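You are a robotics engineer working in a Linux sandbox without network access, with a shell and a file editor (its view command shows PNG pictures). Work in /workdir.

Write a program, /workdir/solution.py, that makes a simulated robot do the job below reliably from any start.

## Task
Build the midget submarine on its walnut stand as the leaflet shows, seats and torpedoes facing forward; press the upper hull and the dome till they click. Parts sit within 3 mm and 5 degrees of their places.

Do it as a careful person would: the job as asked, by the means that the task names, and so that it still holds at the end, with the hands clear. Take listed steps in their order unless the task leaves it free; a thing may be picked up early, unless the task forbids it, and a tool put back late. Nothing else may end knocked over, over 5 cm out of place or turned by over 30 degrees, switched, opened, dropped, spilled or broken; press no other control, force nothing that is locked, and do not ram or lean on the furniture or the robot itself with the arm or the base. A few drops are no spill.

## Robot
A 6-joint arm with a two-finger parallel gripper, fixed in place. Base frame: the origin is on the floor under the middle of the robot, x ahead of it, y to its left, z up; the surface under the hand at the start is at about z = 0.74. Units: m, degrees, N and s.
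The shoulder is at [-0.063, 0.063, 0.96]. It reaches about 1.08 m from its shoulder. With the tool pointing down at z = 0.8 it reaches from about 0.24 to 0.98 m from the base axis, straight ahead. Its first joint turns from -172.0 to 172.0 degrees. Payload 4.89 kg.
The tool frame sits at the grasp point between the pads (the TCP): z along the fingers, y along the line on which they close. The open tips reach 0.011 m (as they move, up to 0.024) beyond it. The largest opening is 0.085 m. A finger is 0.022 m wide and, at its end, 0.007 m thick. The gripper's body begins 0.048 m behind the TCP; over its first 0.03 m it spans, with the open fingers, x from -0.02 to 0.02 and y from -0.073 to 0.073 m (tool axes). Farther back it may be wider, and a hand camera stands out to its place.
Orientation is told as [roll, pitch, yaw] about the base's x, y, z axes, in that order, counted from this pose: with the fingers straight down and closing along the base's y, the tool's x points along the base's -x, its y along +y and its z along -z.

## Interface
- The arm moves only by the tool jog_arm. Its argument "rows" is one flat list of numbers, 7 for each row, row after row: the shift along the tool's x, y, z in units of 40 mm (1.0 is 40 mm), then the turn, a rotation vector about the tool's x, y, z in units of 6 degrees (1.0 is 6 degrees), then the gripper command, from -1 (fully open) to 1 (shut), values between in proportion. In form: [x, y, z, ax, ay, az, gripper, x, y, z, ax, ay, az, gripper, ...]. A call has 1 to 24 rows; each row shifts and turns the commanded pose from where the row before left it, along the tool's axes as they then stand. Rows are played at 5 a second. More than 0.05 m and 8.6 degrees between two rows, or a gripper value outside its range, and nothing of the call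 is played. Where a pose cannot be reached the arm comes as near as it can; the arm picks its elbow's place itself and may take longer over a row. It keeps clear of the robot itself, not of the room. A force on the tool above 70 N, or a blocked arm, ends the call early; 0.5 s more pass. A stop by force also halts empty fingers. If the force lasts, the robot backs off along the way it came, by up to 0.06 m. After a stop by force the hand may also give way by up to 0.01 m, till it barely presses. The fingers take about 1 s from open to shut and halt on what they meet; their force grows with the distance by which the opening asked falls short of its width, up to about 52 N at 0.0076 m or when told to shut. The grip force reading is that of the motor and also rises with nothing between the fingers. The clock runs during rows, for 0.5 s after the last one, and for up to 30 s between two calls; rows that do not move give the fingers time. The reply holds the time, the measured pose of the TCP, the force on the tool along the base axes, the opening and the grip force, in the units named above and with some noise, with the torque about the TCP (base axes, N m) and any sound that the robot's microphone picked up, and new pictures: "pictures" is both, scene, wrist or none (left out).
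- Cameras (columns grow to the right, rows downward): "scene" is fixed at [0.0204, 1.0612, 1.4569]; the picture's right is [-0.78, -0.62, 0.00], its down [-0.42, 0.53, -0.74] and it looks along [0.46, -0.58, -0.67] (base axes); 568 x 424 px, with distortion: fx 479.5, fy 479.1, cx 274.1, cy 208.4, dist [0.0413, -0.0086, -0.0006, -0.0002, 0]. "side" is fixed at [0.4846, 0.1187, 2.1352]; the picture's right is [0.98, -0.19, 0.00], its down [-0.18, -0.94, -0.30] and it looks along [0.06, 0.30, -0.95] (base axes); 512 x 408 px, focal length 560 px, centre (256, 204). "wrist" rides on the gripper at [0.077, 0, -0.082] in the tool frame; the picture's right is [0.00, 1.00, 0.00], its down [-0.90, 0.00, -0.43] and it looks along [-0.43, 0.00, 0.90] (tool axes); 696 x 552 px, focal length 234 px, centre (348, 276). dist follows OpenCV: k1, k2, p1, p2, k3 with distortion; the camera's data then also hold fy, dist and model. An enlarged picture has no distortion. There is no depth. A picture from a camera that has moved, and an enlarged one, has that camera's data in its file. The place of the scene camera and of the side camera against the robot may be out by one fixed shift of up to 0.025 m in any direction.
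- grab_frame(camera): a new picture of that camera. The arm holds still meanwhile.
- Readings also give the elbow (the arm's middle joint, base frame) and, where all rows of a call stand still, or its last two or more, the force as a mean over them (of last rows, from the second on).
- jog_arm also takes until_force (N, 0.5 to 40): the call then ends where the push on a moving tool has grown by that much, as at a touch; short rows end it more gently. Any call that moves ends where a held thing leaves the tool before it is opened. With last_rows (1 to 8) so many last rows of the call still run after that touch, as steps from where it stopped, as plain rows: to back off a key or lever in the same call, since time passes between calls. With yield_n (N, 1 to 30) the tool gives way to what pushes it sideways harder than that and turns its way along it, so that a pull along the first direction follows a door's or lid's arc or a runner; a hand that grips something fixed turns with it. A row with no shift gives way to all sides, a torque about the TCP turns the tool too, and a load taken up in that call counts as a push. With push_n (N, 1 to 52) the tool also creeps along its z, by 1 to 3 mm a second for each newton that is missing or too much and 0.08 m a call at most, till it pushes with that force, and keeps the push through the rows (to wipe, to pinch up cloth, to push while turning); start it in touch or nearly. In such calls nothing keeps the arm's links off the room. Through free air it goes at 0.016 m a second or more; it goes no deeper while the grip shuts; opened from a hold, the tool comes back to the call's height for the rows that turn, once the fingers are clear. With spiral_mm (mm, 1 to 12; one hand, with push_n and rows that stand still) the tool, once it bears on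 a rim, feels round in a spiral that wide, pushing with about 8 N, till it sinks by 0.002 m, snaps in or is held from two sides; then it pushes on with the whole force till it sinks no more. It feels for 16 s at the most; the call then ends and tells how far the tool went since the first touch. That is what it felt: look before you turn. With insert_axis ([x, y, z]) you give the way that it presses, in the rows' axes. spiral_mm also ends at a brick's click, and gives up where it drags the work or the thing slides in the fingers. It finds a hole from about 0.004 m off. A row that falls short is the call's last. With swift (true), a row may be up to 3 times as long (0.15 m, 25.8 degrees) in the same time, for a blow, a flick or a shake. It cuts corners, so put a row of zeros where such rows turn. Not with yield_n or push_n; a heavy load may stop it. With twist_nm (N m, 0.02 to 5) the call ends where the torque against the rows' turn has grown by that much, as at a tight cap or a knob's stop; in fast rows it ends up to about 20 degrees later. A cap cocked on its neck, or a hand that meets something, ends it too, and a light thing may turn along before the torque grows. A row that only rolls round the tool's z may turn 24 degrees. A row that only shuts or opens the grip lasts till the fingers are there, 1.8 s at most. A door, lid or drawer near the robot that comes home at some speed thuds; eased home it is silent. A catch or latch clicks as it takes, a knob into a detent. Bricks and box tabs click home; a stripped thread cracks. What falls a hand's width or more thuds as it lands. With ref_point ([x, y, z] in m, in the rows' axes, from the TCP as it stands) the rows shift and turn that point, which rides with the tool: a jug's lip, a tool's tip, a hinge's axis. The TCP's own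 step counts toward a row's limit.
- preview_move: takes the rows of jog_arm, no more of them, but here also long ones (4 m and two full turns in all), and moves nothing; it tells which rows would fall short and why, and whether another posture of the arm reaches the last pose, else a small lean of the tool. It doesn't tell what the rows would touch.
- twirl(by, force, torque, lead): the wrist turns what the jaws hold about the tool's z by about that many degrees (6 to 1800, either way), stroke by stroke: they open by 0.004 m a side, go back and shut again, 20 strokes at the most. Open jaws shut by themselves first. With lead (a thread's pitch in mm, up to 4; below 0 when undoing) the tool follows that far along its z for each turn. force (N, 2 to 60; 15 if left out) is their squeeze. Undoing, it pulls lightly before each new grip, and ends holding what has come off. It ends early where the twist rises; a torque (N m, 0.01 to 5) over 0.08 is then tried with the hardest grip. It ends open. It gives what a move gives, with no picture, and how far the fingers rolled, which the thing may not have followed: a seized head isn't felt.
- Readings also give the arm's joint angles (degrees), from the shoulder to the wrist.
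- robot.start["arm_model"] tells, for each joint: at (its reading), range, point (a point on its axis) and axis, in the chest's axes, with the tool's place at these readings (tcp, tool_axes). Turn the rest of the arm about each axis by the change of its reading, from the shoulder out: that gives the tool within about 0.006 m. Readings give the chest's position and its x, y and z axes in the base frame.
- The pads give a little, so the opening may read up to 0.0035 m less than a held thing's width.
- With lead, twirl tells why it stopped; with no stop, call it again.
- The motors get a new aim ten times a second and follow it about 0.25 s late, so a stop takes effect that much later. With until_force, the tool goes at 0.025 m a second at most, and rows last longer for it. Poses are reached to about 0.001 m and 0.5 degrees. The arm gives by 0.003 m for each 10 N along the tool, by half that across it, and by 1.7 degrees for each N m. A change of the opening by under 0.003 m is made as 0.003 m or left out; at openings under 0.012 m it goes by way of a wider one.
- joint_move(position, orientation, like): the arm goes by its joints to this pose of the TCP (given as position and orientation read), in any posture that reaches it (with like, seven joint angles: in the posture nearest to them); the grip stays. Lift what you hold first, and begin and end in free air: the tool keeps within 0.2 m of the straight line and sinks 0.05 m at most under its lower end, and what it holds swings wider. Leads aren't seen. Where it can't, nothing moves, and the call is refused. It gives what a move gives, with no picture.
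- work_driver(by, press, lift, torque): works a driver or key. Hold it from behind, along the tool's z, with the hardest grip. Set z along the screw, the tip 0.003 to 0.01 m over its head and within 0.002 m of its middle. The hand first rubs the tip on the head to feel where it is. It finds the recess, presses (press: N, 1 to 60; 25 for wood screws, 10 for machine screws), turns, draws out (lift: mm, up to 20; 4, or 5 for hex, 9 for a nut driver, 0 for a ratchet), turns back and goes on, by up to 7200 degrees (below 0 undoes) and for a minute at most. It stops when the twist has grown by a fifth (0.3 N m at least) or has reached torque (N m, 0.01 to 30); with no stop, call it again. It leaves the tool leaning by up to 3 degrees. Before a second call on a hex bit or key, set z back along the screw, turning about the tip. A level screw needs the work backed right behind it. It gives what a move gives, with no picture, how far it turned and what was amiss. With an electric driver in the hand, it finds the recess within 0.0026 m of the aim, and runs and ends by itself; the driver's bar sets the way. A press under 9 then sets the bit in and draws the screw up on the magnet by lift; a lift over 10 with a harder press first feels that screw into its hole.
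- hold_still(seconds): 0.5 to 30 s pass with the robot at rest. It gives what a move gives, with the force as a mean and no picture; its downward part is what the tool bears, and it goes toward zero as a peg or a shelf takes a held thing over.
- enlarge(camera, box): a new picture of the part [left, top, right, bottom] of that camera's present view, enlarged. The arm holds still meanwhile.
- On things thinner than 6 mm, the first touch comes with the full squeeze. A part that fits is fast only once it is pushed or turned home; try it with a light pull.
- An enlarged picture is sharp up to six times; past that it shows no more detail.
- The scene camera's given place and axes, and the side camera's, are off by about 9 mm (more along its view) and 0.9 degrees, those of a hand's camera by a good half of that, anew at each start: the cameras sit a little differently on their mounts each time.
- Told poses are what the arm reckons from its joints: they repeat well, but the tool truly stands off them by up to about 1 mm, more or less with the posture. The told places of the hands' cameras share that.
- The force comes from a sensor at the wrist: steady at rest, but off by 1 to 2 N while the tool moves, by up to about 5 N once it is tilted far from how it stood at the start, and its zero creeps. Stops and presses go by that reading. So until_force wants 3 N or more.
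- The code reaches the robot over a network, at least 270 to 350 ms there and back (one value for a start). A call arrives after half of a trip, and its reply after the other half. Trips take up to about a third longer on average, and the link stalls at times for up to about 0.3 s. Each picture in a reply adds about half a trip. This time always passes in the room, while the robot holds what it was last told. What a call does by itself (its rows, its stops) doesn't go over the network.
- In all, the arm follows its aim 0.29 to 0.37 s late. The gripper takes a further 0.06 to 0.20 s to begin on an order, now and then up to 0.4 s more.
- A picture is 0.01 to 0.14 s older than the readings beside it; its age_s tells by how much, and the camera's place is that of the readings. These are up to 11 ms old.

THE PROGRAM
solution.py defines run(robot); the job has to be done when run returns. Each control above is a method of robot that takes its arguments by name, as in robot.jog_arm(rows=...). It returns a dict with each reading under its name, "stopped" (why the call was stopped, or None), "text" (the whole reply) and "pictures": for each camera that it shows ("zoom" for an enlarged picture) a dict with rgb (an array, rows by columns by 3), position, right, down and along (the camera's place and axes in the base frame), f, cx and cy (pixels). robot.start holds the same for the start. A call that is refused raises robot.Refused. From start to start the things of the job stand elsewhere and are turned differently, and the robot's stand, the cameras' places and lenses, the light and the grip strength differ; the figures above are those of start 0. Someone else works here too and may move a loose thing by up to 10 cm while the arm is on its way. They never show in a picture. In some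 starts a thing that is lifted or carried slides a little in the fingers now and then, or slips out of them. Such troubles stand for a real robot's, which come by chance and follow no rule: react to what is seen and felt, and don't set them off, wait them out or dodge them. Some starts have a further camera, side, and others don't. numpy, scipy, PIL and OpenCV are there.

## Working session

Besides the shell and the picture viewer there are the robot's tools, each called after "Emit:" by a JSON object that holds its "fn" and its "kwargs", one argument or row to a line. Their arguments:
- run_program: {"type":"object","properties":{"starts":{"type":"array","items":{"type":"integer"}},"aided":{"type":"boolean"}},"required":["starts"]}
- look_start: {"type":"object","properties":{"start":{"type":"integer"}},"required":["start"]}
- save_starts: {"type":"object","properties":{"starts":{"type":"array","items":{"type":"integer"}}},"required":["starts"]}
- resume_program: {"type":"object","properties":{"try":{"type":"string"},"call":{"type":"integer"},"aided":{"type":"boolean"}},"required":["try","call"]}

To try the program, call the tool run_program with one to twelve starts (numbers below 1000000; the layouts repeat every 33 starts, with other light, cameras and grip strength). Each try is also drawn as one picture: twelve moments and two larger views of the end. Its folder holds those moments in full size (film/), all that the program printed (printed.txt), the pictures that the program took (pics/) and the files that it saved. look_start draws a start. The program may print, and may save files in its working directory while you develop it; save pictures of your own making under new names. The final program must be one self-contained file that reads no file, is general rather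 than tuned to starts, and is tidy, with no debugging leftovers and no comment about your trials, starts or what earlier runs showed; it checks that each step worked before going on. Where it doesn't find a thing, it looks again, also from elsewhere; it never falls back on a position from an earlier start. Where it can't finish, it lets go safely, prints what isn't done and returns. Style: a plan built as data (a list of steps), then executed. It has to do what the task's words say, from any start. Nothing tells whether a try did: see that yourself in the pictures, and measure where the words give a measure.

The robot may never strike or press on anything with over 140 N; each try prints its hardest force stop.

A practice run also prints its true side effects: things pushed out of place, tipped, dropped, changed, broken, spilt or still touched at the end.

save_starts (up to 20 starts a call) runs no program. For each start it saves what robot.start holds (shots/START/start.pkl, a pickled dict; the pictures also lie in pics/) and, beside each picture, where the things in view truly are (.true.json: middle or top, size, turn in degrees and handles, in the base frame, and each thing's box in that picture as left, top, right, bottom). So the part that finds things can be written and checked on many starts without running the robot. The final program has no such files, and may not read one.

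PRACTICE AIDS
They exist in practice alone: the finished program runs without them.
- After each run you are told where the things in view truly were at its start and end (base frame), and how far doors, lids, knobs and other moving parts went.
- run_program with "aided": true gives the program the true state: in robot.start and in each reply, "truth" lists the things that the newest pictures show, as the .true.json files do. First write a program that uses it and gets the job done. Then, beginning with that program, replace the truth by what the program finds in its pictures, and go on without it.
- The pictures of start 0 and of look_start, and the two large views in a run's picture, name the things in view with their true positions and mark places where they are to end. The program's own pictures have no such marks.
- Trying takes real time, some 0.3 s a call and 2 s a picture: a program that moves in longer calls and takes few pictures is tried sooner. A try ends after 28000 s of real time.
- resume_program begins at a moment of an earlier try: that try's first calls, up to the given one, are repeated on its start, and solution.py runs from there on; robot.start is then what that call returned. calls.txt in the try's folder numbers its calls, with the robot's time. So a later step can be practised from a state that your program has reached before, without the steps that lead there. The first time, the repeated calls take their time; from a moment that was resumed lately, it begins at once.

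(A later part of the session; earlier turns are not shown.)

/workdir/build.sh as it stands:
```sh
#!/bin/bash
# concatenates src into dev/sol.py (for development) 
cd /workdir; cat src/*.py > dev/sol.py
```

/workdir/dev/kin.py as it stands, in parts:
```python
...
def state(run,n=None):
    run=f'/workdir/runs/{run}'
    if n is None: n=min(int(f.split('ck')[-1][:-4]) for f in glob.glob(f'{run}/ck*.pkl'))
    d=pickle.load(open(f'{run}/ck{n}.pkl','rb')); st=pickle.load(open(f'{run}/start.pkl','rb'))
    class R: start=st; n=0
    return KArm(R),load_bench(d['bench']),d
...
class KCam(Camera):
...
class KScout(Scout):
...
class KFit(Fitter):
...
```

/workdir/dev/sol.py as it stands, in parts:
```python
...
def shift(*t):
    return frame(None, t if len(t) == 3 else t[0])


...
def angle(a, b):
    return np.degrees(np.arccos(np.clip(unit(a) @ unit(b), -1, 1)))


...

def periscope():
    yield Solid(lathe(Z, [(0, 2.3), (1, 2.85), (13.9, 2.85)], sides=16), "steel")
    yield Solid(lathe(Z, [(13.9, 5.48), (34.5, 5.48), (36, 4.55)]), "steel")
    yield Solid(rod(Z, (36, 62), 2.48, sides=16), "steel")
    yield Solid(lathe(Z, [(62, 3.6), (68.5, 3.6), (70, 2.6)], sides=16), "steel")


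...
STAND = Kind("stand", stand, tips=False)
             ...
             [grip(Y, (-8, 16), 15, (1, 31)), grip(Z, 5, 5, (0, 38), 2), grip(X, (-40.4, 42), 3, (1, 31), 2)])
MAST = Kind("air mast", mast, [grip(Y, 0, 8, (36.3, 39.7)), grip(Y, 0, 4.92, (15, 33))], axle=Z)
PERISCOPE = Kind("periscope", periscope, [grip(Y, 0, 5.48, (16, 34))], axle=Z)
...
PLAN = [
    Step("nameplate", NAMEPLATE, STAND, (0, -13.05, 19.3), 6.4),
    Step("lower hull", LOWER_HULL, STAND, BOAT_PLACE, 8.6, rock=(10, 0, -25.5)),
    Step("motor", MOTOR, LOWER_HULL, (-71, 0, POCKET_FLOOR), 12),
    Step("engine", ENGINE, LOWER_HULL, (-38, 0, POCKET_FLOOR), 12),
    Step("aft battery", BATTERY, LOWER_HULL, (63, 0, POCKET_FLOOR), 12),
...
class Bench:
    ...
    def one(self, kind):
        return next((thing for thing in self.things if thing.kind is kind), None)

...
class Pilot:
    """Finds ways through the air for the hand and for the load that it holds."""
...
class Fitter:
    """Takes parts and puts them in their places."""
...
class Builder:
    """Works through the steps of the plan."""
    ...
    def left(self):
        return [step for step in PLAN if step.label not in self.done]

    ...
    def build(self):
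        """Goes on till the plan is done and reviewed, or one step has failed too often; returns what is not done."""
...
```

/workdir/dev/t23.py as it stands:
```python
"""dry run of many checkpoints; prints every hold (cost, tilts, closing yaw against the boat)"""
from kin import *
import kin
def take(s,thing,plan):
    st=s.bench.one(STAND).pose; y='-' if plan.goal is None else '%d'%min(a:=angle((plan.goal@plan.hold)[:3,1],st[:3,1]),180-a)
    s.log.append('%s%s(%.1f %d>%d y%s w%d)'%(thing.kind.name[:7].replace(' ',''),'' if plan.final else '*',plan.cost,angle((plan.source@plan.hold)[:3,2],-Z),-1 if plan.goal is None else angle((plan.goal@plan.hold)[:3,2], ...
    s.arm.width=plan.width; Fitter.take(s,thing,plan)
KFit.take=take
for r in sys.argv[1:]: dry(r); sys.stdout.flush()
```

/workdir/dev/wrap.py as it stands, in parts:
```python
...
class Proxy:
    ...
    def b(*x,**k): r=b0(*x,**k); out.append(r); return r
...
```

```bash
cd /workdir/dev; A="038_start6008 038_start6011 038_start6014 038_start6017 038_start6020 038_start6023 034_start3339"; B="038_start6026 038_start6029 030_start3311 030_start3315 030_start3316 030_start3318 034_start3341"; (AUDIT=1 OMP_NUM_THREADS=1 timeout 570 python t23.py $A > /tmp/o1 2>&1 &  AUDIT=1 OMP_NUM_THREADS=1 timeout 570 python t23.py $B > /tmp/o2 2>&1; wait); cat /tmp/o1 /tmp/o2 | grep -v "^  *RESULT\|square" | sed -E 's/rows.*(conning[^)]*\))/ \1/' | cut -c1-330
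```

```text
     !! close (np.float64(-3.5000000752170486), 'upper hull', 111, 112, 0) ['advance', 'click', 'click', 'feel']
     !! close (np.float64(-3.500000065423155), 'upper hull', 0, 32, 0) ['advance', 'click', 'click', 'move']
     !! close (np.float64(-3.704308919241593), 'dome', 111, 112, 0) ['advance', 'click', 'click', 'feel']
     !! close (np.float64(-3.6661198852775763), 'dome', 0, 32, 0) ['advance', 'click', 'click', 'move']
038_start6008 left 0  conning(0.3 0>0 y0 w30) dome*(45.8 39>45 y89 w21) dome(1.4 29>14 y20 w21) airmas(0.3 15>14 y80 w16) perisco(-0.1 0>0 y72 w10) propell(0.4 0>0 y0 w29) torpedo(0.7 0>22 y22 w18) torpedo(0.7 0>22 y22 w18)
     !! close (np.float64(-3.500000399764863), 'upper hull', 111, 112, 0) ['advance', 'click', 'click', 'feel']
     !! close (np.float64(-3.5000003477122075), 'upper hull', 0, 32, 0) ['advance', 'click', 'click', 'move']
     !! close (np.float64(-3.725679016857211), 'dome', 104, 112, 0) ['advance', 'click', 'click', 'feel']
     !! close (np.float64(-3.725679013052003), 'dome', 0, 32, 0) ['advance', 'click', 'click', 'move']
038_start6011 left 0  conning(0.0 0>0 y0 w30) dome(-0.1 1>0 y59 w21) airmas(-0.1 0>0 y89 w16) perisco(-0.1 0>0 y77 w10) propell(0.4 0>0 y0 w29) torpedo(0.7 0>22 y22 w18) torpedo(0.7 0>22 y22 w18)
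     !! close (np.float64(-3.500000166386479), 'upper hull', 111, 112, 0) ['advance', 'click', 'click', 'feel']
     !! close (np.float64(-3.500000144721633), 'upper hull', 0, 32, 0) ['advance', 'click', 'click', 'move']
     !! close (np.float64(-3.444535611108129), 'dome', 111, 112, 0) ['advance', 'click', 'click', 'feel']
     !! close (np.float64(-3.4445355894431695), 'dome', 0, 32, 0) ['advance', 'click', 'click', 'move']
038_start6014 left 0  conning(0.0 0>0 y0 w30) dome*(17.9 13>60 y0 w21) dome(0.8 16>14 y0 w21) airmas(-0.1 0>0 y80 w16) perisco(-0.1 0>0 y77 w10) propell(1.0 20>0 y0 w29) torpedo(0.7 0>22 y22 w18) torpedo(0.7 0>22 y22 w18)
     !! close (np.float64(-3.500000631974431), 'upper hull', 111, 112, 0) ['advance', 'click', 'click', 'feel']
     !! close (np.float64(-3.500000549686079), 'upper hull', 0, 32, 0) ['advance', 'click', 'click', 'move']
     !! close (np.float64(-3.6192751044332816), 'dome', 111, 112, 0) ['advance', 'click', 'click', 'feel']
     !! close (np.float64(-3.6192750221449295), 'dome', 0, 32, 0) ['advance', 'click', 'click', 'move']
038_start6017 left 0  conning(0.0 0>0 y0 w30) dome(0.1 0>0 y39 w21) airmas(-0.1 0>0 y50 w16) perisco(-0.1 0>0 y14 w10) propell(0.3 0>0 y0 w29) torpedo(0.7 0>22 y22 w18) torpedo(0.7 0>22 y22 w18)
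     !! close (np.float64(-3.500000206101847), 'upper hull', 111, 112, 0) ['advance', 'click', 'click', 'feel']
     !! close (np.float64(-3.5000001792656144), 'upper hull', 0, 32, 0) ['advance', 'click', 'click', 'move']
     !! close (np.float64(-3.5561749135858127), 'dome', 111, 112, 0) ['advance', 'click', 'click', 'feel']
     !! close (np.float64(-3.556174782308541), 'dome', 0, 32, 0) ['advance', 'click', 'click', 'move']
038_start6020 left 0  conning(0.0 0>0 y0 w30) dome(-0.1 0>0 y80 w21) airmas(-0.1 0>0 y89 w16) perisco(3.9 35>44 y67 w10) propell(0.2 0>0 y0 w29) torpedo(0.7 0>22 y22 w18) torpedo(0.7 0>22 y22 w18)
     !! close (np.float64(-3.5000001398072884), 'upper hull', 111, 112, 0) ['advance', 'click', 'click', 'feel']
     !! close (np.float64(-3.5000001216031835), 'upper hull', 0, 32, 0) ['advance', 'click', 'click', 'move']
     !! close (np.float64(-3.5561786153247064), 'dome', 111, 112, 0) ['advance', 'click', 'click', 'feel']
     !! close (np.float64(-3.5561780020502014), 'dome', 0, 32, 0) ['advance', 'click', 'click', 'move']
038_start6023 left 0  conning(0.0 0>0 y0 w30) dome(-0.1 0>0 y80 w21) airmas(-0.1 0>0 y90 w16) perisco(-0.1 0>0 y77 w10) propell(0.2 0>0 y0 w29) torpedo(0.7 0>22 y22 w18) torpedo(0.7 0>22 y22 w18)
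     !! close (np.float64(-3.500000658687659), 'upper hull', 111, 112, 0) ['advance', 'click', 'click', 'feel']
     !! close (np.float64(-3.500000572921058), 'upper hull', 0, 32, 0) ['advance', 'click', 'click', 'move']
     !! close (np.float64(-3.330162601435822), 'dome', 111, 112, 0) ['advance', 'click', 'click', 'feel']
     !! close (np.float64(-3.3301623588798877), 'dome', 0, 32, 0) ['advance', 'click', 'click', 'move']
038_start6026 left 0  conning(0.5 15>15 y0 w30) dome(-0.1 0>0 y65 w21) airmas(-0.1 0>0 y80 w16) perisco(-0.1 0>0 y14 w10) propell(0.2 0>0 y0 w29) torpedo(0.7 0>22 y22 w18) torpedo(0.7 0>22 y22 w18)
     !! close (np.float64(-3.5000002006240596), 'upper hull', 111, 112, 0) ['advance', 'click', 'click', 'feel']
     !! close (np.float64(-3.5000001745012117), 'upper hull', 0, 32, 0) ['advance', 'click', 'click', 'move']
     hidden dome
     !! close (np.float64(-3.7256793407701116), 'dome', 111, 112, 0) ['advance', 'click', 'click', 'feel']
     !! close (np.float64(-3.72567931464715), 'dome', 0, 32, 0) ['advance', 'click', 'click', 'move']
038_start6029 left 0  conning(0.0 0>0 y0 w30) dome(0.3 0>0 y59 w21) airmas(-0.1 0>0 y69 w16) perisco(-0.1 0>0 y77 w10) propell(0.5 10>0 y0 w29) torpedo(0.7 0>22 y22 w18) torpedo(0.7 0>22 y22 w18)
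     !! close (np.float64(-3.5000010624725095), 'upper hull', 111, 112, 0) ['advance', 'click', 'click', 'feel']
     !! close (np.float64(-3.500000924129725), 'upper hull', 0, 32, 0) ['advance', 'click', 'click', 'move']
     !! close (np.float64(-3.5192355550660195), 'dome', 111, 112, 0) ['advance', 'click', 'click', 'feel']
     !! close (np.float64(-3.5147177440732853), 'dome', 0, 32, 0) ['advance', 'click', 'click', 'move']
030_start3311 left 0  conning(0.0 0>0 y0 w30) dome(0.1 0>0 y40 w21) airmas(-0.1 0>0 y49 w16) perisco(-0.1 0>0 y72 w10) propell(0.3 1>0 y0 w29) torpedo(0.7 0>22 y22 w18) torpedo(0.7 0>22 y22 w18)
     !! close (np.float64(-3.5000018414210583), 'upper hull', 111, 112, 0) ['advance', 'click', 'click', 'feel']
     !! close (np.float64(-3.5000016016526754), 'upper hull', 0, 32, 0) ['advance', 'click', 'click', 'move']
     !! close (np.float64(-3.7043071530378944), 'dome', 111, 112, 0) ['advance', 'click', 'click', 'feel']
     !! close (np.float64(-3.666121421506786), 'dome', 0, 32, 0) ['advance', 'click', 'click', 'move']
030_start3315 left 0  conning(-0.0 0>0 y0 w30) dome*(46.0 40>44 y0 w21) dome(1.5 30>15 y19 w21) airmas(0.3 15>14 y90 w16) perisco(-0.1 0>0 y77 w10) propell(0.4 0>0 y0 w29) torpedo(1.2 0>17 y17 w18) torpedo(0.7 0>22 y22 w18)
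     !! close (np.float64(-3.500000153468142), 'upper hull', 111, 112, 0) ['advance', 'click', 'click', 'feel']
     !! close (np.float64(-3.500000133485293), 'upper hull', 0, 32, 0) ['advance', 'click', 'click', 'move']
     !! close (np.float64(-3.444535598189675), 'dome', 111, 112, 0) ['advance', 'click', 'click', 'feel']
     !! close (np.float64(-3.4445355782068257), 'dome', 0, 32, 0) ['advance', 'click', 'click', 'move']
030_start3316 left 0  conning(0.3 0>0 y0 w30) dome(5.0 11>29 y22 w21) airmas(-0.1 0>0 y89 w16) perisco(-0.1 0>0 y77 w10) propell(0.2 0>0 y0 w29) torpedo(0.7 0>22 y22 w18) torpedo(0.7 0>22 y22 w18)
```

```bash
cd /workdir/dev; cat > t35.py <<'E'
"""step 8 only, both orders, from the first checkpoint of each run (the rest is put in place by fiat)"""
from kin import *
def take(s,thing,plan):
    st=s.bench.one(STAND).pose; y='-' if plan.goal is None else '%d'%min(a:=angle((plan.goal@plan.hold)[:3,1],st[:3,1]),180-a)
    s.log.append('%s%s(%.1f %d>%d y%s w%d)'%(thing.kind.name[:7].replace(' ',''),'' if plan.final else '*',plan.cost,angle((plan.source@plan.hold)[:3,2],-Z),-1 if plan.goal is None else angle((plan.goal@plan.hold)[:3,2],-Z),y,plan.width))
    s.arm.width=plan.width; Fitter.take(s,thing,plan)
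KFit.take=take
PL=sol.PLAN[:]; by={s.label:s for s in PL}
for run in sys.argv[1:]:
    out=[]
    for order in (('dome','air mast','periscope'),('air mast','periscope','dome')):
        sol.PLAN[:]=PL[:14]+[by[k] for k in order]
        arm,bench,d=state(run); cam=KCam(arm); cam.mount=d['mount']; b=Builder(KScout(cam,Pilot(arm,bench))); b.fitter=KFit(b.scout); b.fitter.log=[]; b.surveyed=True; sol.TRIES_PER_STEP=5
        try:
            for st in PL[:14]:
                c=bench.one(st.carrier); t=[x for x in bench.things if x.kind is st.kind and not x.carrier][0]; t.pose=c.pose@shift(st.place); t.carrier=c; c.riders.append(t); b.done[st.label]=t
        except IndexError: continue
        b.review=lambda:None; b.build(); out.append('left %d '%len(b.left())+' '.join(b.fitter.log))
    print(run,int(run.split('start')[1])%33,'\n   '.join(['']+out)); sys.stdout.flush()
E
python - <<'E' > /tmp/lays
import glob,os
seen={}
for d in sorted(glob.glob('/workdir/runs/0*'),reverse=True):
    n=int(d.split('start')[1])%33
    if glob.glob(d+'/ck*.pkl') and n not in seen and d.split('/')[-1][:3] not in('037','031') and d.split('/')[-1][:3]>='026': seen[n]=os.path.basename(d)
print(' '.join(seen[k] for k in sorted(seen)))
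E
cat /tmp/lays; R=$(cat /tmp/lays); (OMP_NUM_THREADS=1 timeout 570 python t35.py $(echo $R | cut -d' ' -f1-14) > /tmp/o1 2>&1 &  OMP_NUM_THREADS=1 timeout 570 python t35.py $(echo $R | cut -d' ' -f15-) > /tmp/o2 2>&1; wait); cat /tmp/o1 /tmp/o2 | grep -v "RESULT\|square" | cut -c1-200
```

```text
036_start3333 027_start1 038_start6008 036_start3336 027_start4 038_start6011 034_start3339 027_start7 038_start6014 026_start9 028_start3310 038_start6017 036_start3345 036_start3346 038_start6020 030_start3315 036_start3349 038_start6023 030_start3318 036_start3352 038_start6026 030_start3321 029_start3322 038_start6029 030_start3324 029_start3326 027_start27 029_start3329
036_start3333 0 
   left 0 dome(-0.1 0>0 y90 w21) airmas(0.0 0>0 y80 w16) perisco(3.8 39>45 y14 w10)
   left 0 airmas(-0.0 0>0 y59 w16) perisco(3.8 39>45 y14 w10) dome(-0.1 0>0 y14 w21)
027_start1 1 
   left 0 dome(-0.1 0>0 y39 w21) airmas(-0.1 0>0 y89 w16) perisco(-0.1 0>0 y77 w10)
   left 0 airmas(-0.1 0>0 y89 w16) perisco(-0.1 0>0 y80 w10) dome(-0.0 0>0 y12 w21)
038_start6008 2 
   left 0 dome*(45.8 39>45 y89 w21) dome(1.4 29>14 y19 w21) airmas(0.3 15>14 y80 w16) perisco(-0.1 0>0 y72 w10)
   left 0 airmas(0.3 15>14 y80 w16) perisco(-0.1 0>0 y34 w10) dome*(45.8 39>45 y89 w21) dome(1.4 29>15 y0 w21)
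036_start3336 3 
   left 0 dome(0.0 1>0 y90 w21) airmas(-0.1 0>0 y70 w16) perisco(-0.1 0>0 y77 w10)
   left 0 airmas(-0.1 0>0 y70 w16) perisco(-0.1 0>0 y80 w10) dome(-0.0 1>0 y14 w21)
027_start4 4 
   left 0 dome(-0.1 1>0 y60 w21) airmas(-0.1 0>0 y70 w16) perisco(-0.1 0>0 y14 w10)
   left 0 airmas(-0.1 0>0 y70 w16) perisco(-0.1 0>0 y35 w10) dome(-0.0 1>0 y14 w21)
038_start6011 5 
   left 0 dome(-0.1 1>0 y59 w21) airmas(-0.1 0>0 y89 w16) perisco(-0.1 0>0 y77 w10)
   left 0 airmas(-0.1 0>0 y89 w16) perisco(-0.1 0>0 y70 w10) dome(-0.0 1>0 y14 w21)
034_start3339 6 
   left 0 dome(-0.0 2>0 y19 w21) airmas(-0.1 0>0 y90 w16) perisco(-0.1 0>0 y77 w10)
   left 0 airmas(-0.1 0>0 y90 w16) perisco(-0.1 0>0 y74 w10) dome(-0.0 2>0 y14 w21)
027_start7 7 
   left 0 dome(1.1 23>15 y0 w21) airmas(-0.1 0>0 y70 w16) perisco(-0.1 0>0 y77 w10)
   left 0 airmas(-0.1 0>0 y70 w16) perisco(-0.1 0>0 y70 w10) dome(1.1 23>15 y0 w21)
038_start6014 8 
   left 0 dome*(17.9 13>60 y0 w21) dome(0.8 16>14 y0 w21) airmas(-0.1 0>0 y80 w16) perisco(-0.1 0>0 y77 w10)
   left 0 airmas(-0.1 0>0 y80 w16) perisco(-0.1 0>0 y74 w10) dome*(17.9 13>60 y0 w21) dome(0.8 16>14 y0 w21)
periscope: there is no way to hold it
periscope: there is no way to hold it
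periscope: there is no way to hold it
periscope: there is no way to hold it
periscope: there is no way to hold it
periscope: there is no way to hold it
periscope: there is no way to hold it
periscope: there is no way to hold it
periscope: there is no way to hold it
periscope: there is no way to hold it
026_start9 9 
   left 1 dome(0.0 1>0 y59 w21) airmas(-0.1 0>0 y80 w16)
   left 2 airmas(-0.1 0>0 y80 w16)
028_start3310 10 
   left 0 dome*(49.7 26>60 y74 w21) dome(2.8 44>14 y0 w21) airmas(-0.1 0>0 y89 w16) perisco(-0.1 0>0 y77 w10)
   left 0 airmas(-0.1 0>0 y89 w16) perisco(-0.1 0>0 y77 w10) dome*(49.7 26>60 y74 w21) dome(2.8 44>14 y0 w21)
038_start6017 11 
   left 0 dome(0.1 0>0 y39 w21) airmas(-0.1 0>0 y50 w16) perisco(-0.1 0>0 y14 w10)
   left 0 airmas(-0.1 0>0 y50 w16) perisco(-0.1 0>0 y35 w10) dome(0.1 0>0 y14 w21)
036_start3345 12 
   left 0 dome(-0.1 1>0 y70 w21) airmas(-0.1 0>0 y90 w16) perisco(-0.1 0>0 y77 w10)
   left 0 airmas(-0.1 0>0 y90 w16) perisco(-0.1 0>0 y70 w10) dome(-0.1 1>0 y14 w21)
036_start3346 13 
   left 0 dome(0.0 1>0 y70 w21) airmas(-0.1 0>0 y90 w16) perisco(-0.1 0>0 y77 w10)
   left 0 airmas(-0.1 0>0 y90 w16) perisco(-0.1 0>0 y80 w10) dome(-0.0 1>0 y12 w21)
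038_start6020 14 
   left 0 dome(-0.1 0>0 y80 w21) airmas(-0.1 0>0 y90 w16) perisco(3.9 35>44 y67 w10)
   left 0 airmas(-0.1 0>0 y90 w16) perisco(3.8 35>45 y0 w10) dome(-0.1 0>0 y14 w21)
030_start3315 15 
   left 0 dome*(46.0 40>44 y0 w21) dome(1.5 30>15 y19 w21) airmas(0.3 15>14 y89 w16) perisco(-0.1 0>0 y77 w10)
   left 0 airmas(0.3 15>14 y89 w16) perisco(-0.1 0>0 y75 w10) dome*(46.0 40>44 y0 w21) dome(1.5 29>15 y0 w21)
036_start3349 16 
   left 0 dome(5.0 11>29 y22 w21) airmas(-0.1 0>0 y80 w16) perisco(-0.1 0>0 y77 w10)
   left 0 airmas(-0.1 0>0 y80 w16) perisco(-0.1 0>0 y90 w10) dome(5.0 11>29 y12 w21)
038_start6023 17 
   left 0 dome(-0.1 0>0 y80 w21) airmas(-0.1 0>0 y90 w16) perisco(-0.1 0>0 y77 w10)
   left 0 airmas(-0.1 0>0 y90 w16) perisco(-0.1 0>0 y87 w10) dome(-0.1 0>0 y14 w21)
030_start3318 18 
   left 0 dome(0.0 0>0 y67 w21) airmas(-0.1 0>0 y80 w16) perisco(-0.1 0>0 y72 w10)
   left 0 airmas(-0.1 0>0 y80 w16) perisco(-0.1 0>0 y34 w10) dome(0.1 0>0 y14 w21)
036_start3352 19 
   left 0 dome(0.9 20>14 y32 w21) airmas(-0.1 0>0 y62 w16) perisco(-0.1 0>0 y14 w10)
   left 0 airmas(-0.1 0>0 y59 w16) perisco(-0.1 0>0 y34 w10) dome(1.0 18>14 y0 w21)
038_start6026 20 
   left 0 dome(-0.1 0>0 y65 w21) airmas(-0.1 0>0 y80 w16) perisco(-0.1 0>0 y14 w10)
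   left 0 airmas(-0.1 0>0 y80 w16) perisco(-0.1 0>0 y35 w10) dome(-0.1 0>0 y14 w21)
030_start3321 21 
   left 0 dome(0.0 0>0 y59 w21) airmas(-0.1 0>0 y80 w16) perisco(-0.1 0>0 y77 w10)
   left 0 airmas(-0.1 0>0 y80 w16) perisco(-0.1 0>0 y34 w10) dome(0.1 0>0 y14 w21)
029_start3322 22 
   left 0 dome*(14.3 40>45 y15 w21) dome(0.8 16>14 y19 w21) airmas(-0.1 1>0 y77 w16) perisco(-0.1 0>0 y75 w10)
   left 0 airmas(-0.1 1>0 y77 w16) perisco(-0.1 0>0 y34 w10) dome*(14.3 40>45 y15 w21) dome(0.8 16>14 y0 w21)
     hidden dome
     hidden dome
038_start6029 23 
   left 0 dome(0.3 0>0 y59 w21) airmas(-0.1 0>0 y69 w16) perisco(-0.1 0>0 y77 w10)
   left 0 airmas(-0.1 0>0 y69 w16) perisco(-0.1 0>0 y69 w10) dome(0.4 0>0 y14 w21)
030_start3324 24 
   left 0 dome(1.1 21>15 y19 w21) airmas(-0.1 0>0 y90 w16) perisco(-0.1 0>0 y77 w10)
   left 0 airmas(-0.1 0>0 y90 w16) perisco(-0.1 0>0 y75 w10) dome(1.1 21>14 y0 w21)
029_start3326 26 
   left 0 dome(0.0 2>0 y82 w21) airmas(-0.1 0>0 y89 w16) perisco(-0.1 0>0 y77 w10)
   left 0 airmas(-0.1 0>0 y89 w16) perisco(-0.1 0>0 y74 w10) dome(0.1 2>0 y14 w21)
027_start27 27 
   left 0 dome(-0.1 1>0 y54 w21) airmas(-0.1 1>0 y75 w16) perisco(-0.1 0>0 y14 w10)
   left 0 airmas(-0.1 1>0 y75 w16) perisco(-0.1 0>0 y34 w10) dome(-0.0 1>0 y14 w21)
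029_start3329 29 
   left 0 dome(0.0 1>0 y80 w21) airmas(-0.1 0>0 y90 w16) perisco(-0.1 0>0 y77 w10)
   left 0 airmas(-0.1 0>0 y90 w16) perisco(-0.1 0>0 y75 w10) dome(0.1 1>0 y14 w21)
```

```bash
cd /workdir; ./build.sh && cp dev/sol.py solution.py && cp solution.py dev/solution_v045.py && python -c "import ast;ast.parse(open('solution.py').read())" && diff dev/solution_v042.py solution.py; df -h /workdir | tail -1
```

```text
1420c1420,1421
< # clicks while it is held jerks the tower up.
---
> # clicks while it is held jerks the tower up. The leaflet has the dome and the masts in one step; the dome goes
> # first, since its click may throw a loose mast out.
1436a1438
>     Step("dome", DOME, TOWER, (0, 0, 31.85), 6.2, click=(0, 0, 20.85), gap=2.8),
1439d1440
<     Step("dome", DOME, TOWER, (0, 0, 31.85), 6.2, click=(0, 0, 20.85), gap=2.8),
2148,2149c2149,2150
<     def confirm(self, part, place, views):
<         """A part's fit: square in its place, unless it clearly lies otherwise. The boat as a whole may heel."""
---
>     def confirm(self, part, place, views, odds):
>         """A part's fit: square in its place, unless a free fit is better by the odds."""
2152d2152
<         odds = -1 if part.kind is LOWER_HULL else 0.22
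2541c2541,2544
<         """Whether the views show the part in its place."""
---
>         """Whether the views show the part in its place.
> 
>         The boat as a whole may heel, and in its shadow the nameplate's border is plainer than its edges.
>         """
2543c2546,2547
<         found = self.scout.confirm(part, place, views)
---
>         shaded = step.kind is NAMEPLATE and LOWER_HULL.name in self.done
>         found = self.scout.confirm(part, place, views, -1 if step.kind is LOWER_HULL else 0.5 if shaded else 0.22)
/dev/vda        252G   20G   62G  25% /
```

Emit:
{"fn": "run_program", "kwargs": {
  "starts": [7000,7011,7012,7013,7015,7018,7022,7026]
}}

```text
start 7000: the program ran to its end; ended at 1535 s after 672 calls; force stops 0; side effects: none; picture: runs/047_start7000/film.png
truly, at the start (base frame, m): lower hull middle [0.305, 0.564, 0.77], turned -45.0 degrees; blue electric motor middle [0.438, 0.697, 0.764], turned 148.0 degrees; green diesel engine middle [0.329, 0.736, 0.764], turned 131.0 degrees; cream bulkhead middle [0.447, 0.793, 0.766], turned -45.0 degrees; crew seat middle [0.535, 0.651, 0.764], turned 36.0 degrees; red battery bank middle [0.397, 0.656, 0.762], turned 43.0 degrees; cream bulkhead middle [0.397, 0.843, 0.766], turned -45.0 degrees; crew seat middle [0.374, 0.759, 0.764], turned -110.0 degrees; red battery bank middle [0.367, 0.873, 0.762], turned 37.0 degrees; conning tower middle [0.672, 0.285, 0.769], turned -45.0 degrees; silver periscope middle [0.779, 0.355, 0.785], turned -45.0 degrees; black air mast middle [0.886, 0.326, 0.762], turned 22.0 degrees; bow casing middle [0.716, 0.36, 0.756], turned 170.0 degrees; tail fin middle [0.706, 0.223, 0.767], turned 66.0 degrees; ring propeller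 middle [0.491, 0.435, 0.764], turned -102.0 degrees; red-nosed torpedo middle [0.549, 0.692, 0.765], turned -45.0 degrees
truly, at the end (base frame, m): lower hull middle [0.547, 0.542, 0.807], turned -45.0 degrees; blue electric motor middle [0.501, 0.586, 0.823], turned 135.0 degrees; green diesel engine middle [0.525, 0.563, 0.823], turned 135.0 degrees; cream bulkhead middle [0.542, 0.547, 0.825], turned -45.0 degrees; crew seat middle [0.554, 0.536, 0.823], turned -45.0 degrees; red battery bank middle [0.597, 0.493, 0.822], turned -45.0 degrees; cream bulkhead middle [0.583, 0.506, 0.825], turned -45.0 degrees; crew seat middle [0.571, 0.518, 0.823], turned -44.0 degrees; red battery bank middle [0.62, 0.471, 0.821], turned 135.0 degrees; conning tower middle [0.56, 0.529, 0.867], turned -45.0 degrees; silver periscope middle [0.58, 0.51, 0.901], turned -80.0 degrees; black air mast middle [0.54, 0.549, 0.888], turned 22.0 degrees; bow casing middle [0.618, 0.472, 0.855], turned -45.0 degrees; tail fin middle [0.456, 0.632, 0.856], turned -45.0 degrees; ring propeller middle [0.43, 0.657, 0.818], turned 135.0 degrees; red-nosed torpedo middle [0.527, 0.495, 0.806], turned -45.0 degrees
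The submarine is built.

start 7011: the program ran to its end; ended at 1921 s after 792 calls; force stops 0; side effects: none; picture: runs/047_start7011/film.png
truly, at the start (base frame, m): lower hull middle [0.341, 0.6, 0.77], turned -45.0 degrees; blue electric motor middle [0.416, 0.934, 0.764], turned 174.0 degrees; green diesel engine middle [0.46, 0.676, 0.764], turned -97.0 degrees; cream bulkhead middle [0.482, 0.829, 0.766], turned -45.0 degrees; crew seat middle [0.64, 0.616, 0.764], turned -117.0 degrees; red battery bank middle [0.474, 0.733, 0.762], turned -42.0 degrees; cream bulkhead middle [0.433, 0.878, 0.766], turned -45.0 degrees; crew seat middle [0.417, 0.774, 0.764], turned -96.0 degrees; red battery bank middle [0.36, 0.721, 0.762], turned 118.0 degrees; conning tower middle [0.735, 0.328, 0.769], turned 32.0 degrees; silver periscope middle [0.815, 0.39, 0.785], turned -45.0 degrees; black air mast middle [0.865, 0.445, 0.772], turned -112.0 degrees; bow casing middle [0.681, 0.436, 0.756], turned 83.0 degrees; tail fin middle [0.768, 0.43, 0.767], turned -119.0 degrees; ring propeller middle [0.814, 0.343, 0.764], turned 59.0 degrees; red-nosed torpedo middle [0.584, 0.727, 0.765], turned -45.0 degrees
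truly, at the end (base frame, m): lower hull middle [0.582, 0.577, 0.807], turned -45.0 degrees; blue electric motor middle [0.538, 0.622, 0.823], turned 135.0 degrees; green diesel engine middle [0.561, 0.598, 0.823], turned -45.0 degrees; cream bulkhead middle [0.578, 0.582, 0.825], turned -45.0 degrees; crew seat middle [0.59, 0.57, 0.823], turned -45.0 degrees; red battery bank middle [0.632, 0.527, 0.822], turned -45.0 degrees; cream bulkhead middle [0.619, 0.54, 0.825], turned -45.0 degrees; crew seat middle [0.607, 0.552, 0.823], turned -45.0 degrees; red battery bank middle [0.654, 0.504, 0.821], turned 135.0 degrees; conning tower middle [0.596, 0.564, 0.867], turned -45.0 degrees; silver periscope middle [0.615, 0.545, 0.901], turned -49.0 degrees; black air mast middle [0.575, 0.584, 0.888], turned -112.0 degrees; bow casing middle [0.654, 0.506, 0.855], turned -45.0 degrees; tail fin middle [0.492, 0.667, 0.856], turned -44.0 degrees; ring propeller middle [0.467, 0.692, 0.818], turned -45.0 degrees; red-nosed torpedo middle [0.562, 0.53, 0.806], turned -45.0 degrees
last look: the port torpedo has left its place
The submarine is built.

start 7012: the program ran to its end; ended at 1818 s after 774 calls; force stops 0; side effects: none; picture: runs/047_start7012/film.png
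truly, at the start (base frame, m): lower hull middle [0.175, 0.559, 0.77], turned -43.0 degrees; blue electric motor middle [0.363, 0.421, 0.764], turned -79.0 degrees; green diesel engine middle [0.315, 0.642, 0.764], turned 81.0 degrees; cream bulkhead middle [0.412, 0.687, 0.766], turned -45.0 degrees; crew seat middle [0.322, 0.33, 0.764], turned 97.0 degrees; red battery bank middle [0.241, 0.692, 0.762], turned 139.0 degrees; cream bulkhead middle [0.362, 0.737, 0.766], turned -45.0 degrees; crew seat middle [0.441, 0.747, 0.751], turned 29.0 degrees; red battery bank middle [0.371, 0.701, 0.762], turned 50.0 degrees; conning tower middle [0.751, 0.191, 0.769], turned 132.0 degrees; silver periscope middle [0.744, 0.249, 0.785], turned -45.0 degrees; black air mast middle [0.602, 0.256, 0.772], turned 135.0 degrees; bow casing middle [0.675, 0.269, 0.756], turned 157.0 degrees; tail fin middle [0.672, 0.108, 0.767], turned 161.0 degrees; ring propeller middle [0.721, 0.31, 0.764], turned 0.0 degrees; red-nosed torpedo middle [0.513, 0.586, 0.765], turned -45.0 degrees
truly, at the end (base frame, m): lower hull middle [0.512, 0.437, 0.807], turned -45.0 degrees; blue electric motor middle [0.467, 0.482, 0.823], turned -45.0 degrees; green diesel engine middle [0.491, 0.458, 0.823], turned 135.0 degrees; cream bulkhead middle [0.507, 0.441, 0.825], turned -45.0 degrees; crew seat middle [0.519, 0.43, 0.823], turned -45.0 degrees; red battery bank middle [0.584, 0.366, 0.821], turned 135.0 degrees; cream bulkhead middle [0.548, 0.401, 0.825], turned -45.0 degrees; crew seat middle [0.537, 0.413, 0.823], turned -45.0 degrees; red battery bank middle [0.562, 0.387, 0.822], turned 135.0 degrees; conning tower middle [0.525, 0.424, 0.867], turned -45.0 degrees; silver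 periscope middle [0.545, 0.405, 0.901], turned -46.0 degrees; black air mast middle [0.505, 0.445, 0.888], turned 135.0 degrees; bow casing middle [0.583, 0.366, 0.855], turned -45.0 degrees; tail fin middle [0.422, 0.527, 0.856], turned -45.0 degrees; ring propeller middle [0.396, 0.552, 0.818], turned -45.0 degrees; red-nosed torpedo middle [0.492, 0.391, 0.806], turned -45.0 degrees
lower hull: it does not sit in its place
The submarine is built.

start 7013: the program ran to its end; ended at 2614 s after 1176 calls; force stops 0; side effects: none; picture: runs/047_start7013/film.png
truly, at the start (base frame, m): lower hull middle [0.235, 0.494, 0.77], turned -45.0 degrees; blue electric motor middle [0.215, 0.774, 0.752], turned 161.0 degrees; green diesel engine middle [0.358, 0.834, 0.753], turned -74.0 degrees; cream bulkhead middle [0.376, 0.723, 0.766], turned -45.0 degrees; crew seat middle [0.337, 0.731, 0.764], turned 104.0 degrees; red battery bank middle [0.329, 0.66, 0.762], turned 148.0 degrees; cream bulkhead middle [0.327, 0.772, 0.766], turned -45.0 degrees; crew seat middle [0.347, 0.579, 0.764], turned -129.0 degrees; red battery bank middle [0.26, 0.624, 0.762], turned 102.0 degrees; conning tower middle [0.601, 0.215, 0.769], turned -45.0 degrees; silver periscope middle [0.709, 0.284, 0.785], turned -45.0 degrees; black air mast middle [0.8, 0.245, 0.762], turned 176.0 degrees; bow casing middle [0.456, 0.144, 0.749], turned -35.0 degrees; tail fin middle [0.607, 0.383, 0.767], turned -147.0 degrees; ring propeller middle [0.673, 0.303, 0.764], turned -153.0 degrees; red-nosed torpedo middle [0.478, 0.621, 0.765], turned -45.0 degrees
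truly, at the end (base frame, m): lower hull middle [0.475, 0.472, 0.807], turned -45.0 degrees; blue electric motor middle [0.43, 0.517, 0.823], turned 135.0 degrees; green diesel engine middle [0.454, 0.493, 0.823], turned -45.0 degrees; cream bulkhead middle [0.471, 0.477, 0.825], turned -45.0 degrees; crew seat middle [0.5, 0.448, 0.823], turned -45.0 degrees; red battery bank middle [0.526, 0.422, 0.822], turned 135.0 degrees; cream bulkhead middle [0.512, 0.436, 0.825], turned -45.0 degrees; crew seat middle [0.482, 0.465, 0.823], turned -45.0 degrees; red battery bank middle [0.548, 0.4, 0.821], turned 135.0 degrees; conning tower middle [0.601, 0.215, 0.769], turned -45.0 degrees; silver periscope middle [0.709, 0.284, 0.785], turned -45.0 degrees; black air mast middle [0.8, 0.245, 0.762], turned 176.0 degrees; bow casing middle [0.427, 0.327, 0.759], turned -30.0 degrees; tail fin middle [0.385, 0.562, 0.856], turned -45.0 degrees; ring propeller middle [0.673, 0.303, 0.764], turned -153.0 degrees; red-nosed torpedo middle [0.478, 0.621, 0.765], turned -45.0 degrees
tail fin: the fingers met something on their way
bow casing: the arm fell short of its aim
bow casing: the arm fell short of its aim
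bow casing: the arm fell short of its aim
bow casing: the arm fell short of its aim
bow casing: the arm fell short of its aim
bow casing: the arm fell short of its aim
bow casing: the arm fell short of its aim
bow casing: the arm fell short of its aim
bow casing: the arm fell short of its aim
bow casing: the arm fell short of its aim
bow casing: the arm fell short of its aim
Not done: bow casing, conning tower, dome, air mast, periscope, propeller, port torpedo, starboard torpedo.

start 7015: the program ran to its end; ended at 1770 s after 738 calls; force stops 0; side effects: none; picture: runs/047_start7015/film.png
truly, at the start (base frame, m): lower hull middle [0.376, 0.494, 0.77], turned -45.0 degrees; blue electric motor middle [0.325, 0.673, 0.764], turned -130.0 degrees; green diesel engine middle [0.408, 0.688, 0.764], turned -162.0 degrees; cream bulkhead middle [0.518, 0.723, 0.766], turned -45.0 degrees; crew seat middle [0.384, 0.735, 0.764], turned 32.0 degrees; red battery bank middle [0.524, 0.785, 0.753], turned -35.0 degrees; cream bulkhead middle [0.468, 0.772, 0.766], turned -45.0 degrees; crew seat middle [0.479, 0.592, 0.764], turned 109.0 degrees; red battery bank middle [0.532, 0.647, 0.762], turned -64.0 degrees; conning tower middle [0.765, 0.37, 0.769], turned 49.0 degrees; silver periscope middle [0.85, 0.284, 0.785], turned -45.0 degrees; black air mast middle [0.878, 0.374, 0.772], turned 68.0 degrees; bow casing middle [0.888, 0.193, 0.756], turned 139.0 degrees; tail fin middle [0.973, 0.255, 0.761], turned -8.0 degrees; ring propeller middle [0.938, 0.301, 0.764], turned 132.0 degrees; red-nosed torpedo middle [0.619, 0.621, 0.765], turned -45.0 degrees
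truly, at the end (base frame, m): lower hull middle [0.615, 0.47, 0.807], turned -45.0 degrees; blue electric motor middle [0.571, 0.515, 0.823], turned -45.0 degrees; green diesel engine middle [0.594, 0.492, 0.823], turned 135.0 degrees; cream bulkhead middle [0.611, 0.475, 0.825], turned -45.0 degrees; crew seat middle [0.64, 0.446, 0.823], turned -45.0 degrees; red battery bank middle [0.688, 0.398, 0.821], turned -45.0 degrees; cream bulkhead middle [0.651, 0.434, 0.825], turned -45.0 degrees; crew seat middle [0.622, 0.463, 0.823], turned -45.0 degrees; red battery bank middle [0.666, 0.42, 0.822], turned -45.0 degrees; conning tower middle [0.629, 0.457, 0.867], turned -45.0 degrees; silver periscope middle [0.649, 0.437, 0.901], turned -80.0 degrees; black air mast middle [0.609, 0.478, 0.888], turned 61.0 degrees; bow casing middle [0.687, 0.399, 0.855], turned -45.0 degrees; tail fin middle [0.526, 0.56, 0.856], turned -45.0 degrees; ring propeller middle [0.5, 0.585, 0.818], turned 135.0 degrees; red-nosed torpedo middle [0.595, 0.423, 0.806], turned -45.0 degrees
lower hull: it does not sit in its place
The submarine is built.

start 7018: the program ran to its end; ended at 1720 s after 706 calls; force stops 0; side effects: none; picture: runs/047_start7018/film.png
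truly, at the start (base frame, m): lower hull middle [0.251, 0.548, 0.77], turned 136.0 degrees; blue electric motor middle [0.387, 0.569, 0.764], turned -44.0 degrees; green diesel engine middle [0.39, 0.706, 0.764], turned 160.0 degrees; cream bulkhead middle [0.447, 0.723, 0.766], turned -45.0 degrees; crew seat middle [0.253, 0.735, 0.751], turned -67.0 degrees; red battery bank middle [0.313, 0.75, 0.762], turned 88.0 degrees; cream bulkhead middle [0.397, 0.772, 0.766], turned -45.0 degrees; crew seat middle [0.313, 0.622, 0.764], turned 138.0 degrees; red battery bank middle [0.483, 0.629, 0.762], turned 159.0 degrees; conning tower middle [0.735, 0.352, 0.769], turned -77.0 degrees; silver periscope middle [0.779, 0.284, 0.785], turned -45.0 degrees; black air mast middle [0.888, 0.314, 0.772], turned -60.0 degrees; bow casing middle [0.681, 0.261, 0.756], turned 120.0 degrees; tail fin middle [0.848, 0.205, 0.762], turned -15.0 degrees; ring propeller middle [0.844, 0.361, 0.764], turned 170.0 degrees; red-nosed torpedo middle [0.549, 0.621, 0.765], turned -45.0 degrees
truly, at the end (base frame, m): lower hull middle [0.546, 0.47, 0.807], turned -45.0 degrees; blue electric motor middle [0.502, 0.514, 0.823], turned -45.0 degrees; green diesel engine middle [0.525, 0.491, 0.823], turned 135.0 degrees; cream bulkhead middle [0.542, 0.474, 0.825], turned -45.0 degrees; crew seat middle [0.571, 0.446, 0.823], turned -45.0 degrees; red battery bank middle [0.619, 0.398, 0.821], turned 135.0 degrees; cream bulkhead middle [0.583, 0.433, 0.825], turned -45.0 degrees; crew seat middle [0.554, 0.463, 0.823], turned -45.0 degrees; red battery bank middle [0.596, 0.42, 0.822], turned 135.0 degrees; conning tower middle [0.56, 0.457, 0.867], turned -45.0 degrees; silver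 periscope middle [0.579, 0.437, 0.901], turned -79.0 degrees; black air mast middle [0.54, 0.477, 0.888], turned -58.0 degrees; bow casing middle [0.618, 0.399, 0.855], turned -45.0 degrees; tail fin middle [0.457, 0.56, 0.856], turned -44.0 degrees; ring propeller middle [0.431, 0.585, 0.818], turned 135.0 degrees; red-nosed torpedo middle [0.526, 0.423, 0.806], turned -45.0 degrees
nameplate: it slipped out of the fingers
The submarine is built.

start 7022: the program ran to its end; ended at 1667 s after 727 calls; force stops 0; side effects: none; picture: runs/047_start7022/film.png
truly, at the start (base frame, m): lower hull middle [0.27, 0.6, 0.77], turned -45.0 degrees; blue electric motor middle [0.336, 0.953, 0.758], turned -79.0 degrees; green diesel engine middle [0.293, 0.812, 0.764], turned 169.0 degrees; cream bulkhead middle [0.412, 0.829, 0.766], turned -45.0 degrees; crew seat middle [0.297, 0.73, 0.764], turned 120.0 degrees; red battery bank middle [0.419, 0.721, 0.762], turned 6.0 degrees; cream bulkhead middle [0.362, 0.878, 0.766], turned -45.0 degrees; crew seat middle [0.211, 0.865, 0.75], turned -66.0 degrees; red battery bank middle [0.366, 0.648, 0.762], turned 22.0 degrees; conning tower middle [0.678, 0.294, 0.769], turned -49.0 degrees; silver periscope middle [0.744, 0.39, 0.785], turned -45.0 degrees; black air mast middle [0.788, 0.393, 0.772], turned 55.0 degrees; bow casing middle [0.837, 0.385, 0.756], turned -115.0 degrees; tail fin middle [0.63, 0.418, 0.767], turned -66.0 degrees; ring propeller middle [0.751, 0.345, 0.764], turned -58.0 degrees; red-nosed torpedo middle [0.513, 0.727, 0.765], turned -45.0 degrees
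truly, at the end (base frame, m): lower hull middle [0.511, 0.577, 0.807], turned -45.0 degrees; blue electric motor middle [0.466, 0.622, 0.823], turned -45.0 degrees; green diesel engine middle [0.489, 0.598, 0.823], turned 135.0 degrees; cream bulkhead middle [0.507, 0.581, 0.825], turned -45.0 degrees; crew seat middle [0.518, 0.57, 0.823], turned -45.0 degrees; red battery bank middle [0.583, 0.505, 0.821], turned -45.0 degrees; cream bulkhead middle [0.548, 0.541, 0.825], turned -45.0 degrees; crew seat middle [0.536, 0.552, 0.823], turned -45.0 degrees; red battery bank middle [0.561, 0.527, 0.822], turned -45.0 degrees; conning tower middle [0.524, 0.564, 0.867], turned -45.0 degrees; silver periscope middle [0.544, 0.545, 0.901], turned -79.0 degrees; black air mast middle [0.505, 0.584, 0.888], turned 56.0 degrees; bow casing middle [0.583, 0.506, 0.855], turned -45.0 degrees; tail fin middle [0.421, 0.666, 0.856], turned -45.0 degrees; ring propeller middle [0.395, 0.692, 0.818], turned -45.0 degrees; red-nosed torpedo middle [0.491, 0.53, 0.806], turned -45.0 degrees
fore seat: it slipped out of the fingers
The submarine is built.

start 7026: the program ran to its end; ended at 1973 s after 833 calls; force stops 0; side effects: none; picture: runs/047_start7026/film.png
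truly, at the start (base frame, m): lower hull middle [0.305, 0.635, 0.77], turned -45.0 degrees; blue electric motor middle [0.381, 0.715, 0.764], turned -124.0 degrees; green diesel engine middle [0.31, 0.781, 0.764], turned -114.0 degrees; cream bulkhead middle [0.447, 0.864, 0.766], turned -45.0 degrees; crew seat middle [0.276, 0.915, 0.753], turned 12.0 degrees; red battery bank middle [0.381, 0.969, 0.762], turned -83.0 degrees; cream bulkhead middle [0.397, 0.914, 0.766], turned -45.0 degrees; crew seat middle [0.362, 0.809, 0.764], turned -42.0 degrees; red battery bank middle [0.421, 0.774, 0.762], turned 76.0 degrees; conning tower middle [0.866, 0.475, 0.769], turned -168.0 degrees; silver periscope middle [0.779, 0.426, 0.785], turned -45.0 degrees; black air mast middle [0.605, 0.447, 0.772], turned 159.0 degrees; bow casing middle [0.685, 0.471, 0.756], turned 104.0 degrees; tail fin middle [0.75, 0.295, 0.767], turned -3.0 degrees; ring propeller middle [0.826, 0.362, 0.764], turned 122.0 degrees; red-nosed torpedo middle [0.549, 0.762, 0.765], turned -45.0 degrees
truly, at the end (base frame, m): lower hull middle [0.547, 0.611, 0.807], turned -45.0 degrees; blue electric motor middle [0.502, 0.655, 0.823], turned -45.0 degrees; green diesel engine middle [0.526, 0.632, 0.823], turned -45.0 degrees; cream bulkhead middle [0.542, 0.616, 0.825], turned -45.0 degrees; crew seat middle [0.571, 0.587, 0.823], turned -45.0 degrees; red battery bank middle [0.619, 0.539, 0.821], turned -45.0 degrees; cream bulkhead middle [0.583, 0.575, 0.825], turned 135.0 degrees; crew seat middle [0.553, 0.604, 0.823], turned -45.0 degrees; red battery bank middle [0.597, 0.561, 0.822], turned 135.0 degrees; conning tower middle [0.56, 0.598, 0.867], turned -45.0 degrees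; silver periscope middle [0.58, 0.579, 0.901], turned -47.0 degrees; black air mast middle [0.54, 0.619, 0.888], turned 159.0 degrees; bow casing middle [0.618, 0.54, 0.855], turned -45.0 degrees; tail fin middle [0.456, 0.701, 0.856], turned -44.0 degrees; ring propeller middle [0.431, 0.726, 0.818], turned 135.0 degrees; red-nosed torpedo middle [0.526, 0.565, 0.806], turned -45.0 degrees
fore bulkhead: it does not go into its place
The submarine is built.
```

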